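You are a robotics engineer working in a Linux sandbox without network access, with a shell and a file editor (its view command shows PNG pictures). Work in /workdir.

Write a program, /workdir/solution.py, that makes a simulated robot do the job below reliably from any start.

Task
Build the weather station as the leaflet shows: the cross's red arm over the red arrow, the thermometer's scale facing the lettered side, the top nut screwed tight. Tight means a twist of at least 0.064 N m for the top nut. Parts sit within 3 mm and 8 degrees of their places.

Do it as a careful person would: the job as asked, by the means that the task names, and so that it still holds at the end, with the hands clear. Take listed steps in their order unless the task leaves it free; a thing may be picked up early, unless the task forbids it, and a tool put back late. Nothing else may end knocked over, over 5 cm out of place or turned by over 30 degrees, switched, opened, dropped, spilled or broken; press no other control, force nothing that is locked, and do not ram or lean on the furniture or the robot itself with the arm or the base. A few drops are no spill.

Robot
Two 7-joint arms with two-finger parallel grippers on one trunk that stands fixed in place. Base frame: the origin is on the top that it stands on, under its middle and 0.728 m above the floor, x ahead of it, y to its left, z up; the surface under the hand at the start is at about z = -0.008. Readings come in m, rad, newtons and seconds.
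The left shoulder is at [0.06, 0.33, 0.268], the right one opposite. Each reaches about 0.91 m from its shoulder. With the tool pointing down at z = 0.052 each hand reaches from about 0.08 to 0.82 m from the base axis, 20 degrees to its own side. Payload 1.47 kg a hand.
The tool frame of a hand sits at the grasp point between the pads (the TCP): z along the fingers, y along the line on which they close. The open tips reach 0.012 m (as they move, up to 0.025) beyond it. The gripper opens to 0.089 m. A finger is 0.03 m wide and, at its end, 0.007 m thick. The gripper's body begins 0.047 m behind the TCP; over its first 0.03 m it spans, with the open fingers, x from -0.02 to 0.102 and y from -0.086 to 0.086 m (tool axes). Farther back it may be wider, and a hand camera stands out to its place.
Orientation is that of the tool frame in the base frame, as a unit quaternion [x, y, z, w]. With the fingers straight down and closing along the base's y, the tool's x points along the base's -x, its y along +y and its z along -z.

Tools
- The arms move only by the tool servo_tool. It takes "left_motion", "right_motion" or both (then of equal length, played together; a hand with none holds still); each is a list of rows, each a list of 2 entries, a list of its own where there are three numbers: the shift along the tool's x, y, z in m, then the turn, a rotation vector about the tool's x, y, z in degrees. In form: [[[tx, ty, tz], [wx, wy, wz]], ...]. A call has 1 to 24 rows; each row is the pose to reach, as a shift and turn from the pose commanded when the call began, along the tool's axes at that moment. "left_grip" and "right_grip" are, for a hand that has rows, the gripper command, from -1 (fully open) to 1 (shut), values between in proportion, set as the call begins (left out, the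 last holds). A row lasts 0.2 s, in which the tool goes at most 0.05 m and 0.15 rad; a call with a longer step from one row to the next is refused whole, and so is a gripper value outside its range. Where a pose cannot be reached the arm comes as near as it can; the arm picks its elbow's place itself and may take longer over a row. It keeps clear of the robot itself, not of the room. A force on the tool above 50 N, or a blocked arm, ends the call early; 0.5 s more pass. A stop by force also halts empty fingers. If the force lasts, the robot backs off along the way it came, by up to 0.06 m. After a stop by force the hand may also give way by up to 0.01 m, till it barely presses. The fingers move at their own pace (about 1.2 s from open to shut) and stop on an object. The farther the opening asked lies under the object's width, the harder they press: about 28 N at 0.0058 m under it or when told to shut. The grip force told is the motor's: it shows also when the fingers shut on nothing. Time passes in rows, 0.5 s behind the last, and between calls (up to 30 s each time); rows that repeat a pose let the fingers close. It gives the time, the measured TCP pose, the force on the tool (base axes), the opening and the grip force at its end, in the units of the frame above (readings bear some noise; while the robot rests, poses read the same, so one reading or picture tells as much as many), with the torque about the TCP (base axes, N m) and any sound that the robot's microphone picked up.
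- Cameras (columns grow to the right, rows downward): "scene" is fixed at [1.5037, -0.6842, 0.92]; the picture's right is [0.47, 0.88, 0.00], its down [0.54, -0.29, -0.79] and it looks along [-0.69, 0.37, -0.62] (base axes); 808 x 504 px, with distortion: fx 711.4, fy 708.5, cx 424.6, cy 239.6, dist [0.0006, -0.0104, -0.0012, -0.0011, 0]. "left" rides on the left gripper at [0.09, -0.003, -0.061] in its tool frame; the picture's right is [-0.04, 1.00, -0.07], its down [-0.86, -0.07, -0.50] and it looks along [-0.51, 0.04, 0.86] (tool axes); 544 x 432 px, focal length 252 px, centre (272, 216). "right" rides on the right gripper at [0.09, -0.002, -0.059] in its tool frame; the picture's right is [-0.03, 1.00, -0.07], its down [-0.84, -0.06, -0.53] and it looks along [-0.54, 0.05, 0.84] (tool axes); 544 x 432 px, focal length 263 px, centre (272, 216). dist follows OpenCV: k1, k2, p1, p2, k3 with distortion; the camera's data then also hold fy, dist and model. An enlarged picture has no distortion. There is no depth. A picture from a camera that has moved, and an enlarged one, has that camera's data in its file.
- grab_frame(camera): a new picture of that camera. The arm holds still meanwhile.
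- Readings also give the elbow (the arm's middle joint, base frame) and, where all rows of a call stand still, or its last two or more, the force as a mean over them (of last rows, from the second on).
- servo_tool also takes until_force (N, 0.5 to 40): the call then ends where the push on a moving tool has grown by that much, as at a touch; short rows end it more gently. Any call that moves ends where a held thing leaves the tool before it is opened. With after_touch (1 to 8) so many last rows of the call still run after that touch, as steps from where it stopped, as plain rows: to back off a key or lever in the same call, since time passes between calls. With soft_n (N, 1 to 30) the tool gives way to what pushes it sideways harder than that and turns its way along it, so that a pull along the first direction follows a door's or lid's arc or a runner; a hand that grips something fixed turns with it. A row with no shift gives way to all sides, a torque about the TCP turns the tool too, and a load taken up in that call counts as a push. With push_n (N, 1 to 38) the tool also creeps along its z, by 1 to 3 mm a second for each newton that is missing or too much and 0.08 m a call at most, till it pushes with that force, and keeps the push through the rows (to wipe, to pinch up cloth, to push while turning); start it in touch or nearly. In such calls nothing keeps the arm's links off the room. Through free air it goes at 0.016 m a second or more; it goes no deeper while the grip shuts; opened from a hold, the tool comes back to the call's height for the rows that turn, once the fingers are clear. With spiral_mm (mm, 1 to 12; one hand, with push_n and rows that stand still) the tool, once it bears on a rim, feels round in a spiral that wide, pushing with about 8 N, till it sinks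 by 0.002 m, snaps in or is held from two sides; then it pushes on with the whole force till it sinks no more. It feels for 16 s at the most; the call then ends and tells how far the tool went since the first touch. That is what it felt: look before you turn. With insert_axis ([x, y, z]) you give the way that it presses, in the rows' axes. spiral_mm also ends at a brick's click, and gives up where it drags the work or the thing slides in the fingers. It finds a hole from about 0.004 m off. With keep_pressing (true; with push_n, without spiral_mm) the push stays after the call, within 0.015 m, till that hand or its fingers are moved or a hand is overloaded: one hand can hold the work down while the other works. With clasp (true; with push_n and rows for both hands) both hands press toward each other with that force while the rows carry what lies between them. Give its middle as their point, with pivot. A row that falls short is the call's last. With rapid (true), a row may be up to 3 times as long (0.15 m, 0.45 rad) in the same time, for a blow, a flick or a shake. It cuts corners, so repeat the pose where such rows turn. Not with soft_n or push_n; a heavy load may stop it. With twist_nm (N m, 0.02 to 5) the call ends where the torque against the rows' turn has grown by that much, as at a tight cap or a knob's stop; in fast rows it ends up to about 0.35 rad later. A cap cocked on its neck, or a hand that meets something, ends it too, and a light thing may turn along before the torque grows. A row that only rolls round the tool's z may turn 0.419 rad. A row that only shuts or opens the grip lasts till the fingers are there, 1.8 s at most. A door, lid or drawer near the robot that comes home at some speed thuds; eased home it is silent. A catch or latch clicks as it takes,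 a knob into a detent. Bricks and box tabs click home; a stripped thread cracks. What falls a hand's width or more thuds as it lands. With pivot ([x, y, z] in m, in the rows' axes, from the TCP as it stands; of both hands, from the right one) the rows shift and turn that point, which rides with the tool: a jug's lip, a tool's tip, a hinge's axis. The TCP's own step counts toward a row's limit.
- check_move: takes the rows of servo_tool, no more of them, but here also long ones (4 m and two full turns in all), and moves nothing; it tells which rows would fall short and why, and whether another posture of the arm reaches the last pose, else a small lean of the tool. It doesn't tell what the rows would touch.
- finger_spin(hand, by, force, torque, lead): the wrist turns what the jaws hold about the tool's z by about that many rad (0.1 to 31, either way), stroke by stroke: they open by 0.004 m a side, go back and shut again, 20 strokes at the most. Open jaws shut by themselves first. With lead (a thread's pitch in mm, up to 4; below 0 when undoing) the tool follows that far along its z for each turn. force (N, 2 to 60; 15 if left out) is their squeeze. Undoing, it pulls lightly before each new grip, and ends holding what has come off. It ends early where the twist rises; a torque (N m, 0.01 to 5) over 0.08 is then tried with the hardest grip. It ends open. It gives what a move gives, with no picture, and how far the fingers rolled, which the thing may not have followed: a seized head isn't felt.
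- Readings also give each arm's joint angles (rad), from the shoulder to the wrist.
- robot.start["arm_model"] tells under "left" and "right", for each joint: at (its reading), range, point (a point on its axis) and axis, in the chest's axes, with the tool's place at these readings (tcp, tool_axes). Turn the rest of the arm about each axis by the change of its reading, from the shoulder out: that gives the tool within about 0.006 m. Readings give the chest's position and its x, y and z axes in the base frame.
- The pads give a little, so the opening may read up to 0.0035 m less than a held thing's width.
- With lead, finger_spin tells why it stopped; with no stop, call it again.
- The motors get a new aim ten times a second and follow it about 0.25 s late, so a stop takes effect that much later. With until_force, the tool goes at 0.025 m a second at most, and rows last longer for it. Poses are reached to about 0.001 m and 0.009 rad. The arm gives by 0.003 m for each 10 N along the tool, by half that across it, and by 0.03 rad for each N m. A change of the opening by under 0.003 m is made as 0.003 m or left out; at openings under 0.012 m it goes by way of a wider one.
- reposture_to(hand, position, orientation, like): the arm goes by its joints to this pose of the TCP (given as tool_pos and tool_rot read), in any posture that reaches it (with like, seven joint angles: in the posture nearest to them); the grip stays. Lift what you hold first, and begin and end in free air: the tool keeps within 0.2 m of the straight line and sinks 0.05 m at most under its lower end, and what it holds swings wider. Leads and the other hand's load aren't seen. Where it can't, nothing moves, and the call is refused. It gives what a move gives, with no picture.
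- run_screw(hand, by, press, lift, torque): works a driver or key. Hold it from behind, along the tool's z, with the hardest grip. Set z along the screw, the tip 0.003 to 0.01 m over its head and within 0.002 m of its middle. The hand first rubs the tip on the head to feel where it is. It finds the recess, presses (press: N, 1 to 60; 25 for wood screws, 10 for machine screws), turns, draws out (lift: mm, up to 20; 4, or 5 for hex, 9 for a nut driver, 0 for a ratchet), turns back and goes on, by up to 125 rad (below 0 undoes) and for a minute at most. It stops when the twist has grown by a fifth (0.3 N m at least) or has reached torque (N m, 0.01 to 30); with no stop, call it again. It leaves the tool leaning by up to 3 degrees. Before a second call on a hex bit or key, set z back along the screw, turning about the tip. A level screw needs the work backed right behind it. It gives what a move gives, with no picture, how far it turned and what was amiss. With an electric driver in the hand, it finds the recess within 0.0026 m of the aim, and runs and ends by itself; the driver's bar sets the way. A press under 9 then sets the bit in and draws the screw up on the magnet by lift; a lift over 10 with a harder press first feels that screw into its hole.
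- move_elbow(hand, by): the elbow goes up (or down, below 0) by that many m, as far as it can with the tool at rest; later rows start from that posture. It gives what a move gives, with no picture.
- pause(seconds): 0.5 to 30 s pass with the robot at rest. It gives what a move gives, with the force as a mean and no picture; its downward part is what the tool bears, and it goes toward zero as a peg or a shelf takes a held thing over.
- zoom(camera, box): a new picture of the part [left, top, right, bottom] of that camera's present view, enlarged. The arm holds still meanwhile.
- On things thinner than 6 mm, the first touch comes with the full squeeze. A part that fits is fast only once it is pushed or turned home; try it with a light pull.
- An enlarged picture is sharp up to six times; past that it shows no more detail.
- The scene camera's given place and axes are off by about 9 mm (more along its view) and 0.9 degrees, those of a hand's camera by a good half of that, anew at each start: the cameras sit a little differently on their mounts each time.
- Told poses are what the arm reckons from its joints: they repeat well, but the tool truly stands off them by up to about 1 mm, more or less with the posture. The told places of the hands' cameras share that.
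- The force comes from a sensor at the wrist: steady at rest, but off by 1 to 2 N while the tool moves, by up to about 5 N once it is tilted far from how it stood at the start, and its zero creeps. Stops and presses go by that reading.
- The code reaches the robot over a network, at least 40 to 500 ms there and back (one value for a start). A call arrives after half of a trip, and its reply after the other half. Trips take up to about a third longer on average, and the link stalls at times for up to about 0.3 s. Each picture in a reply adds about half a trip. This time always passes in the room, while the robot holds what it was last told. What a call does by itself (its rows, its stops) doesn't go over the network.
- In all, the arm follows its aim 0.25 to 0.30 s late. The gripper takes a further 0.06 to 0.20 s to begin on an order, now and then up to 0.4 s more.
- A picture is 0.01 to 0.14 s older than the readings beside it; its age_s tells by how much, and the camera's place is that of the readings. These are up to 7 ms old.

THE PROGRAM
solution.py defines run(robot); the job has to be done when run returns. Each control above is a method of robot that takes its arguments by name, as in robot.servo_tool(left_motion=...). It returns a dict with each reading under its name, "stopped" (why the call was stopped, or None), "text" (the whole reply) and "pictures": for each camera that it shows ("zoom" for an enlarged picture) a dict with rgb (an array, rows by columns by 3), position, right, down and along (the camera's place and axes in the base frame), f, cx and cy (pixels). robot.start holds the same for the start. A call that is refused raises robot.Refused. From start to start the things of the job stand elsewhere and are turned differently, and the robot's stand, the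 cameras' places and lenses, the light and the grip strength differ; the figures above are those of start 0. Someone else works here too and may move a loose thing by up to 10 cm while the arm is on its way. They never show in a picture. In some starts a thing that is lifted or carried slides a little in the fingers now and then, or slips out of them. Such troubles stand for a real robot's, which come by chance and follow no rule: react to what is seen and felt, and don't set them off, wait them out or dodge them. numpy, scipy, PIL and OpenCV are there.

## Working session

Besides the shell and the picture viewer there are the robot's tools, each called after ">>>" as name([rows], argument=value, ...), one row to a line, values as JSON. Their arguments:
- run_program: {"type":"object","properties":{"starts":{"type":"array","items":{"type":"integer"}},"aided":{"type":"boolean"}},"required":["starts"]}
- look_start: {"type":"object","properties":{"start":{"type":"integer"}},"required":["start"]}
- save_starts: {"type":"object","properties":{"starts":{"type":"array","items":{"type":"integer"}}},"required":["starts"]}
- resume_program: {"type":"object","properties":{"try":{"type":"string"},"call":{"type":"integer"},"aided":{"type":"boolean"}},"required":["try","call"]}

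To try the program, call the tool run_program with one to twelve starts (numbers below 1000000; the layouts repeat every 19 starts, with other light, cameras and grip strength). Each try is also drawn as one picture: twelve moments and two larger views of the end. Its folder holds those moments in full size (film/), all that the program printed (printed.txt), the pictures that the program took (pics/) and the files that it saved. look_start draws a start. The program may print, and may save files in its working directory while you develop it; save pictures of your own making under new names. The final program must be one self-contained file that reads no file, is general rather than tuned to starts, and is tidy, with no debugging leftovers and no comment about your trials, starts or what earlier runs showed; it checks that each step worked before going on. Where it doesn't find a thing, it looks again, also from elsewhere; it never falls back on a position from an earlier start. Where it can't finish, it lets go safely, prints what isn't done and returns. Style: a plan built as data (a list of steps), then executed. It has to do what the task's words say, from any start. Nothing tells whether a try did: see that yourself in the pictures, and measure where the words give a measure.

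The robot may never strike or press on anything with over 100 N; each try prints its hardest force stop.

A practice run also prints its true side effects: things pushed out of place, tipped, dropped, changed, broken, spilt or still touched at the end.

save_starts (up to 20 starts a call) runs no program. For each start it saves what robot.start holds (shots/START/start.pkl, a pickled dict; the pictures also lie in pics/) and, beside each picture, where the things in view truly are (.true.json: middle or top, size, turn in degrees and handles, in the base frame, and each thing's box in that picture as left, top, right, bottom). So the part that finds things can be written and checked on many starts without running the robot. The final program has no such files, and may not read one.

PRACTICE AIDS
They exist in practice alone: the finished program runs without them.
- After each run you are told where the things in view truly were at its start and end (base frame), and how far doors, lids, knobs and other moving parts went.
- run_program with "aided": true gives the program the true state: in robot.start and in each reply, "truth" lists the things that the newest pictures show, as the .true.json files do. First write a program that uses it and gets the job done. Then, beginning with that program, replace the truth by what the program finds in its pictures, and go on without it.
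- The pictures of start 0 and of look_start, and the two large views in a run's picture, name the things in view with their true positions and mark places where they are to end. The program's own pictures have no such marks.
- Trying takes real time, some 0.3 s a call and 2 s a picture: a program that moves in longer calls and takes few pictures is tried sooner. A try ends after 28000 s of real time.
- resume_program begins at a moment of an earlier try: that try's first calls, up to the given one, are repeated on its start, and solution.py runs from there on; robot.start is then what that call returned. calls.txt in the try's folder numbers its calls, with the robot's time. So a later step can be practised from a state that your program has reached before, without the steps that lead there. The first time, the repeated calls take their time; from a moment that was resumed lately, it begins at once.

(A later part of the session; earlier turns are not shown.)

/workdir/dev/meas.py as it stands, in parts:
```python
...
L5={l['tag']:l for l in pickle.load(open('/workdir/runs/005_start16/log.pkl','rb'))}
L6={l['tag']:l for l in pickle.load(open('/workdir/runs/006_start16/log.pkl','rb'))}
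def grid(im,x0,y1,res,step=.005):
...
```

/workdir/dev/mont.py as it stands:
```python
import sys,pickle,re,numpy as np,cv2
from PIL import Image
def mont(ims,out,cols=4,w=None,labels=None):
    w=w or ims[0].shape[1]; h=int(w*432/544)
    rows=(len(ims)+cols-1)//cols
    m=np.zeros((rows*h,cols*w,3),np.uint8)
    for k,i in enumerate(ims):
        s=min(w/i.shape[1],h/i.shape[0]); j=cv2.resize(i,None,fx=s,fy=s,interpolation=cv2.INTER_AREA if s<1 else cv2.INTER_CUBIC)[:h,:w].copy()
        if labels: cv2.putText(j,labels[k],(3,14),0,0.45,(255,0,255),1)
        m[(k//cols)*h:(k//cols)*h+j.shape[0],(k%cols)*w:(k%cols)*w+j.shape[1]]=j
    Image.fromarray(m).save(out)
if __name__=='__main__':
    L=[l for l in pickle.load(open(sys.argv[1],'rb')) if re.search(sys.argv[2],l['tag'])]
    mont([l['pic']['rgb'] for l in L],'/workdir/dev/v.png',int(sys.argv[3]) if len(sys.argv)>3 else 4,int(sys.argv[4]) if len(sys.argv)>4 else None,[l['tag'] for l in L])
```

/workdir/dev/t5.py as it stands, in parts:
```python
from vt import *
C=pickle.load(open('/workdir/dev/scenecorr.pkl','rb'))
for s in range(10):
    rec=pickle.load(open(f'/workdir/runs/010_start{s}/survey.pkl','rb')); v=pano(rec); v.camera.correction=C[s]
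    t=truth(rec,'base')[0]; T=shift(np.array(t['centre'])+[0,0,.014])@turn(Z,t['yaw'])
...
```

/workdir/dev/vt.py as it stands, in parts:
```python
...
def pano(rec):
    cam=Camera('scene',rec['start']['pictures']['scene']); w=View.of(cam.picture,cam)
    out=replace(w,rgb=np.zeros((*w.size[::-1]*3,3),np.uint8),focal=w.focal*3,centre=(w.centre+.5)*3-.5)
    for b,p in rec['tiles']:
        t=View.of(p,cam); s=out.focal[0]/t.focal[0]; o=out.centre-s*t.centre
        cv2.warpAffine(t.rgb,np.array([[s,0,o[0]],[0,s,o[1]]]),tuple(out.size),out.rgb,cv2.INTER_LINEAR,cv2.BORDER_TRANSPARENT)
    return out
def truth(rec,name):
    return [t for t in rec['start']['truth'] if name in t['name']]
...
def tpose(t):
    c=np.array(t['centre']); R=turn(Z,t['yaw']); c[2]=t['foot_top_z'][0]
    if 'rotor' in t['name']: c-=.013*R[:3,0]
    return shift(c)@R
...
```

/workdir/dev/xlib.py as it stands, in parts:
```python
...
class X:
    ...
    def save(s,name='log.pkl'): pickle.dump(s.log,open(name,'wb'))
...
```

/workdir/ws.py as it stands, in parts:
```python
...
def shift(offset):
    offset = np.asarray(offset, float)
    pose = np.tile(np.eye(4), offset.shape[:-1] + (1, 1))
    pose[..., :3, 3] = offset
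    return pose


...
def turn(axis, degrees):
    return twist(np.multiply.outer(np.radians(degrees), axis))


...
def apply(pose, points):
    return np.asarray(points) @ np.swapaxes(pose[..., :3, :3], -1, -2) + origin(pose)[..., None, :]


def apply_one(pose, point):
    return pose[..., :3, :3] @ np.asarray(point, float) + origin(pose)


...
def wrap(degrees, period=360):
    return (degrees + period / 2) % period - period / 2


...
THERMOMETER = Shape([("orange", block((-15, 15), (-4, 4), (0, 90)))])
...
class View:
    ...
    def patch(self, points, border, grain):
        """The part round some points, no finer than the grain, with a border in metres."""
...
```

```bash
cd /workdir && python3 -c "
import pickle
for r in ('005','006','007','008'):
    L=pickle.load(open(f'runs/{r}_start16/log.pkl','rb')); print(r,[l['tag'] for l in L])
st=pickle.load(open('shots/16/start.pkl','rb')); print(st.keys()); print({k:(v if k!='rgb' else v.shape) for k,v in st['pictures']['left'].items()});print({k:(v if k!='rgb' else v.shape) for k,v in st['pictures']['scene'].items()})
print({k:(v if k!='rgb' else v.shape) for k,v in L[1]['pic'].items()})
rec=pickle.load(open('runs/010_start0/survey.pkl','rb')); print(rec['start']['truth'][:3])
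"
```

```text
005 ['base_-60_0_0.25', 'basez_-60_0_0.25', 'base_-100_0_0.25', 'basez_-100_0_0.25', 'base_-140_0_0.25', 'basez_-140_0_0.25', 'base_-140_20_0.2', 'basez_-140_20_0.2', 'base_-180_0_0.25', 'basez_-180_0_0.25', 'base_-180_25_0.25', 'basez_-180_25_0.25', 'base_-220_0_0.25', 'basez_-220_0_0.25', 'base_-260_0_0.25', 'basez_-260_0_0.25', 'base_-260_20_0.2', 'basez_-260_20_0.2', 'base_-220_0_0.15', 'basez_-220_0_0.15', 'base_-140_0_0.15', 'basez_-140_0_0.15', 'mast_-180', 'mast_-180_z', 'mast_-180_top', 'mast_-180_bot', 'mast_-240', 'mast_-240_z', 'mast_-240_top', 'mast_-240_bot', 'direction cross_-180', 'direction cross_-180_z', 'direction cross_-240', 'direction cross_-240_z', 'wind vane_-180', 'wind vane_-180_z', 'wind vane_-240', 'wind vane_-240_z', 'spacer_-180', 'spacer_-180_z']
006 ['scene_base', 'scene_mast', 'scene_full', 'base_60_0_0.25', 'base_140_20_0.2', 'base_180_-20_0.25', 'base_260_0_0.25', 'base_260_20_0.2', 'base_180_0_0.15', 'top nut_180_0', 'top nut_230_25', 'wind cup rotor_230_-25', 'wind cup rotor_230_25', 'rain tube_230_0', 'rain tube_230_25', 'rain funnel_200_0', 'rain funnel_200_25', 'thermometer_180_0', 'thermometer_90_20', 'side_full', 'side_mast', 'side_masttop', 'side_mastmid', 'grip_0_-1', 'own_0_-1', 'grip_0_0.5', 'own_0_0.5', 'arm_0', 'grip_90_0.5', 'own_90_0.5', 'arm_90', 'grip_180_-1', 'own_180_-1', 'grip_180_0.5', 'own_180_0.5', 'arm_180']
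007 ['mast_pre', 'mast_at', 'mast_held', 'mast_hover', 'mast_hoverfull', 'mast_in', 'mast_done', 'cross_pre', 'cross_at', 'cross_held', 'cross_hover', 'cross_hoverfull', 'cross_in', 'cross_done', 'spacer_pre', 'spacer_at', 'spacer_held', 'spacer_hover', 'spacer_hoverfull', 'spacer_in', 'spacer_done', 'vane_pre', 'vane_at', 'vane_held', 'vane_hover', 'vane_hoverfull', 'vane_in', 'vane_done', 'spacer2_pre', 'spacer2_at', 'spacer2_held', 'spacer2_hover', 'spacer2_hoverfull', 'spacer2_in', 'spacer2_done', 'rotor_pre', 'rotor_at', 'rotor_held', 'rotor_hover', 'rotor_hoverfull', 'rotor_in', 'rotor_done', 'nut_pre', 'nut_at', 'nut_held', 'nut_hover', 'nut_hoverfull', 'nut_in', 'nut_done']
008 ['spacer2_pre', 'spacer2_at', 'spacer2_held', 'spacer2_hover', 'spacer2_hoverfull', 'spacer2_in', 'spacer2_done', 'rotor_pre', 'rotor_at', 'rotor_held', 'rotor_hover', 'rotor_hoverfull', 'rotor_in', 'rotor_done', 'nut_pre', 'nut_at', 'nut_held', 'nut_hover', 's', 's', 's', 's', 'nut_done', 'tube_pre', 'tube_at', 'tube_held', 'tube_hover', 'tube_hoverfull', 'tube_in', 'tube_done', 'funnel_pre', 'funnel_at', 'funnel_held', 'funnel_hover', 'funnel_hoverfull', 'funnel_in', 'funnel_done', 'thermometer_pre', 'thermometer_at', 'thermometer_held', 'thermometer_hover', 'thermometer_hoverfull', 'thermometer_in', 'thermometer_done', 's']
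dict_keys(['stopped', 'text', 'time', 'left_tool_pos', 'left_tool_rot', 'left_ft_force', 'left_ft_torque', 'left_grip_width', 'left_gripper_force', 'left_joint angles', 'left_elbow', 'right_tool_pos', 'right_tool_rot', 'right_ft_force', 'right_ft_torque', 'right_grip_width', 'right_gripper_force', 'right_joint angles', 'right_elbow', 'chest position', 'chest axes', 'pictures', 'arm_model'])
{'position': array([0.366 , 0.2735, 0.3202]), 'right': array([-0.0221,  0.9996, -0.0137]), 'down': array([0.8389, 0.026 , 0.5436]), 'along': array([ 5.437e-01,  4.000e-04, -8.393e-01]), 'f': 254.6, 'cx': 272.0, 'cy': 216.0, 'age_s': 0.047, 'rgb': (432, 544, 3)}
{'position': array([ 0.862 , -0.6882,  0.704 ]), 'right': array([0.8532, 0.5215, 0.    ]), 'down': array([ 0.3327, -0.5443, -0.7701]), 'along': array([-0.4016,  0.6571, -0.6379]), 'f': 538.1, 'cx': 394.1, 'cy': 252.2, 'fy': 539.4, 'dist': array([-0.0107,  0.0036,  0.0008,  0.0004,  0.    ]), 'model': 'radial', 'age_s': 0.07, 'rgb': (504, 808, 3)}
{'position': array([0.5529, 0.2197, 0.0945]), 'right': array([ 0.0181, -0.9997, -0.0168]), 'down': array([-0.8412, -0.0243,  0.5401]), 'along': array([-0.5404,  0.0043, -0.8414]), 'f': 814.7, 'cx': 281.6, 'cy': -9.6, 'age_s': 0.015, 'rgb': (432, 544, 3)}
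[{'name': 'mast', 'centre': [0.3, -0.055, 0.08], 'size': [0.024, 0.024, 0.15], 'yaw': -178.0, 'tilt': 0, 'foot_top_z': [0.005, 0.155]}, {'name': 'direction cross', 'centre': [0.16, -0.079, 0.009], 'size': [0.122, 0.122, 0.016], 'yaw': -135.0, 'tilt': 0, 'foot_top_z': [0.001, 0.017]}, {'name': 'spacer', 'centre': [0.447, -0.205, 0.009], 'size': [0.018, 0.018, 0.016], 'yaw': 130.0, 'tilt': 0, 'foot_top_z': [0.001, 0.017]}]
```

```bash
cd /workdir && python3 - <<'E'
import sys,pickle; sys.path.insert(0,'dev')
from mont import mont
L=[l for l in pickle.load(open('runs/007_start16/log.pkl','rb')) if l['tag'] in ('mast_hoverfull','mast_hover','cross_hover','spacer_hover','vane_hover')]
L+=[l for l in pickle.load(open('runs/008_start16/log.pkl','rb')) if l['tag'] in ('rotor_hover','nut_hover','tube_hoverfull','funnel_hover','thermometer_hoverfull','thermometer_pre','tube_pre')]
mont([l['pic']['rgb'] for l in L],'dev/v.png',4,400,[l['tag'] for l in L])
E
```

```text
(no output)
```

View /workdir/dev/v.png

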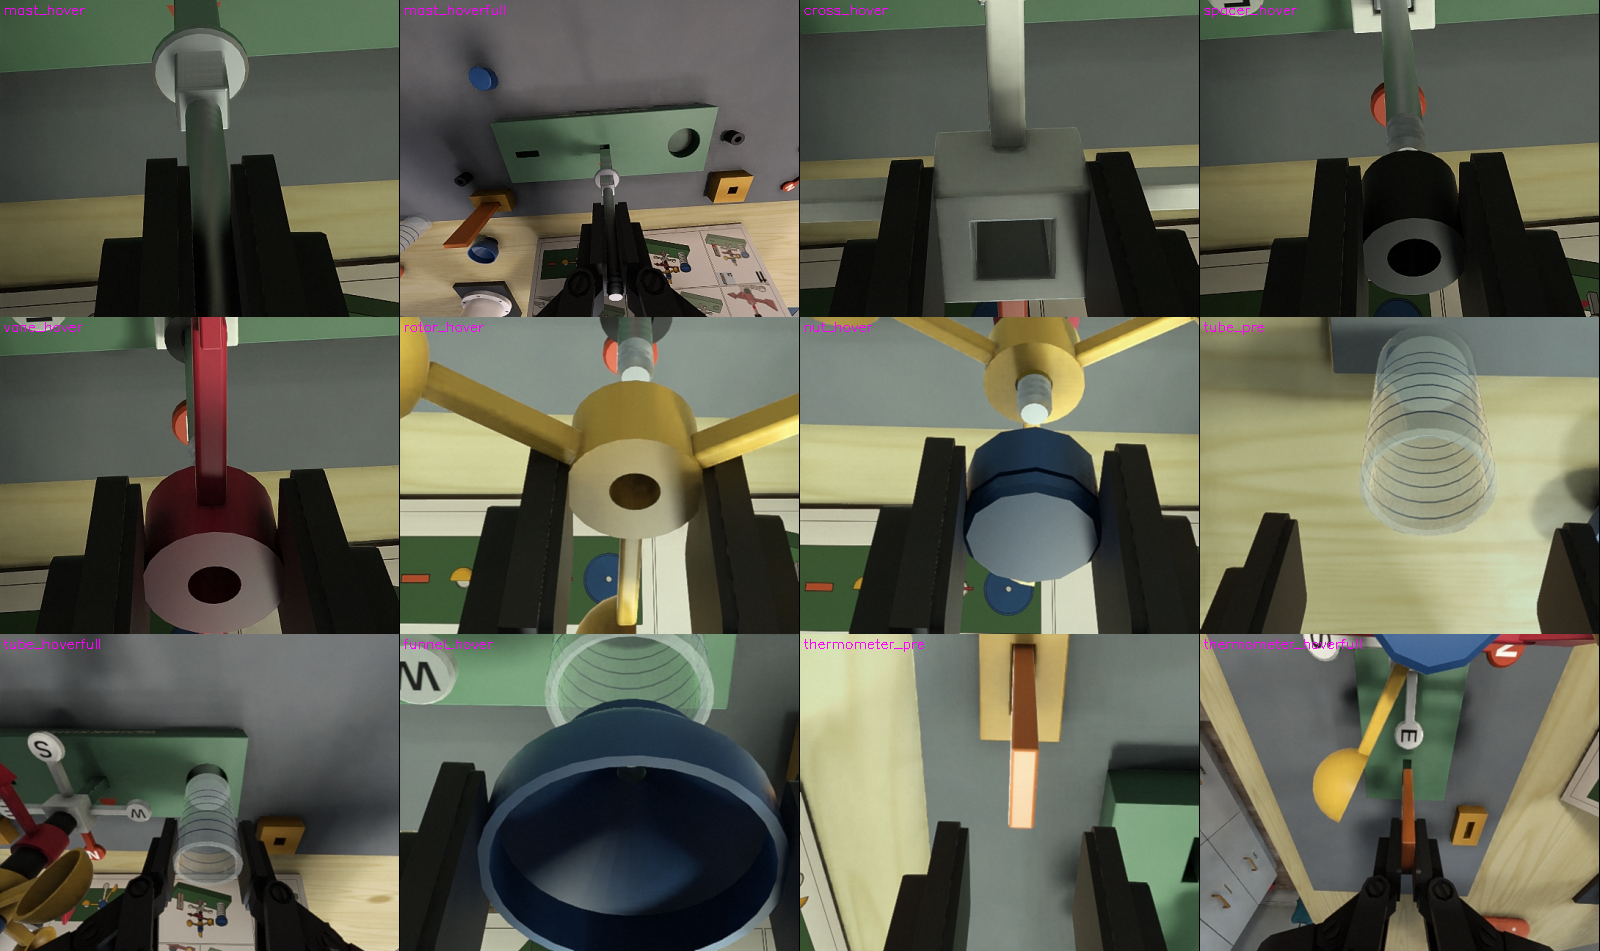

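```bash
cd /workdir && grep '^go ' runs/008_start16/out.txt | head -2 | cut -c1-300; grep -h -i "twist\|strokes\|rolled" runs/008_start16/out.txt runs/009_start16/out.txt | cut -c1-250 | head -20; python3 - <<'E'
import sys,pickle; sys.path.insert(0,'dev')
from vt import *
C=pickle.load(open('/workdir/dev/scenecorr.pkl','rb')); ims=[]
for s in range(10):
    rec=pickle.load(open(f'/workdir/runs/010_start{s}/survey.pkl','rb')); v=pano(rec); v.camera.correction=C[s]
    P=tpose(truth(rec,'thermometer')[0]); p=v.patch(apply(P,THERMOMETER.corners),.015,1e-5); ims.append(p.rgb.astype(np.uint8))
L=[l for l in pickle.load(open('runs/006_start16/log.pkl','rb')) if 'thermo' in l['tag']]
ims+=[l['pic']['rgb'] for l in L]
mont(ims,'dev/v.png',6,260)
E
```

```text
go right [ 0.45 -0.42  0.33] err mm [0.6 1.1 0.1] deg [0. 0. 0.] q [ 0.023 -0.274 -0.216  2.025 -0.049  1.384 -0.183] None t 219.2 F [-0.3, 0.1, -0.3] []
go left [0.5  0.25 0.25] err mm [ 0.3 -0.4 -0.3] deg [ 0.11  0.46 -0.11] q [ 0.665 -0.091 -0.468  2.066 -0.045  1.164  0.216] None t 222.4 F [0.0, 0.2, -0.1] []
fingers rolled: 19.199
strokes: 7
fingers rolled: 16.057
strokes: 6
fingers rolled: 2.409
strokes: 3
stopped: the twist at the wrist rose to the torque asked for
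0.1 ['fingers rolled: 0.279', 'strokes: 2', 'stopped: the twist at the wrist rose to the torque asked for']
0.13 ['fingers rolled: 0.017', 'strokes: 2', 'stopped: the twist at the wrist rose to the torque asked for']
0.18 ['fingers rolled: 0.017', 'strokes: 2', 'stopped: the twist at the wrist rose to the torque asked for']
0.25 ['fingers rolled: 0.017', 'strokes: 2', 'stopped: the twist at the wrist rose to the torque asked for']
0.35 ['fingers rolled: 0.838', 'strokes: 2', 'stopped: the twist at the wrist rose to the torque asked for']
0.5 ['fingers rolled: 4.869', 'strokes: 4', 'stopped: it turns too hard, or the strokes slip, at about 0.47 N m']
```

View /workdir/dev/v.png

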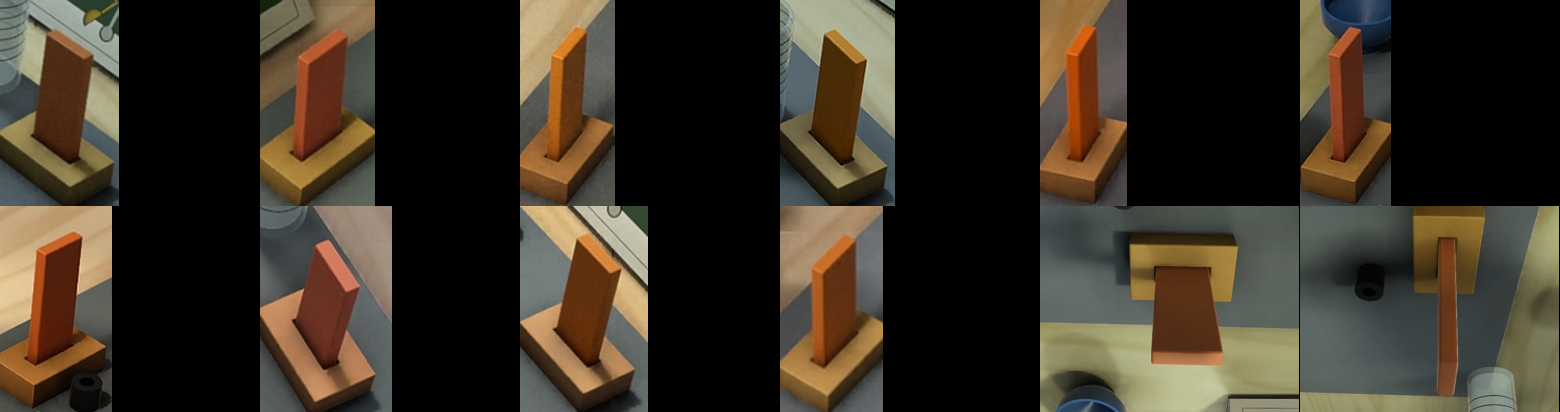

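```bash
cd /workdir && python3 - <<'E'
import sys,pickle; sys.path.insert(0,'dev')
from vt import *
L=pickle.load(open('runs/008_start16/log.pkl','rb'))
im=L[-1]['pic']['rgb']; print(im.shape)
Image.fromarray(cv2.resize(im[110:290,330:570],None,fx=4,fy=4,interpolation=cv2.INTER_CUBIC)).save('dev/v.png')
import json,glob
for s in list(range(21))+[37,38,56,1000,1001,54321]:
    T=json.load(open(glob.glob(f'shots/{s}/pics/*scene.true.json')[0])); T=T if isinstance(T,list) else T['things']
    g=lambda n:[t for t in T if n in t['name']]
    b=g('station base')[0]; B=shift(b['centre'])@turn(Z,b['yaw'])
    print(s,[round(wrap(t['yaw']-b['yaw'])) for t in g('thermometer')],[((apply_one(inv(B),t['centre'])*1e3).round(),round(wrap(t['yaw']-b['yaw']))) for t in g('leaflet')],[(t['name'],(apply_one(inv(B),t['centre'])*1e3).round()) for t in T[13:]])
E
```

```text
(504, 808, 3)
0 [-178] [(array([ 13., 284., 110.]), 0)] []
1 [-180] [(array([ 69., 274., 110.]), -2)] [('orange t-shirt', array([590., 216., -12.]))]
2 [-180] [(array([ 32., 300., 110.]), -9)] [('orange t-shirt', array([593., 210., -12.]))]
3 [-180] [(array([-51., 293., 109.]), 8)] []
4 [-180] [(array([-12., 322., 110.]), -8)] []
5 [-180] [(array([ 61., 307., 109.]), -1)] [('orange t-shirt', array([591., 213., -13.]))]
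6 [-180] [(array([-12., 307., 109.]), -3)] []
7 [-180] [(array([-51., 279., 109.]), 1)] [('orange t-shirt', array([591., 214., -12.]))]
8 [-180] [(array([ -0., 267., 110.]), -1)] []
9 [-180] [(array([ 18., 258., 110.]), 0)] [('orange t-shirt', array([590., 217., -12.]))]Traceback (most recent call last):
  File "<stdin>", line 10, in <module>
IndexError: list index out of range
```

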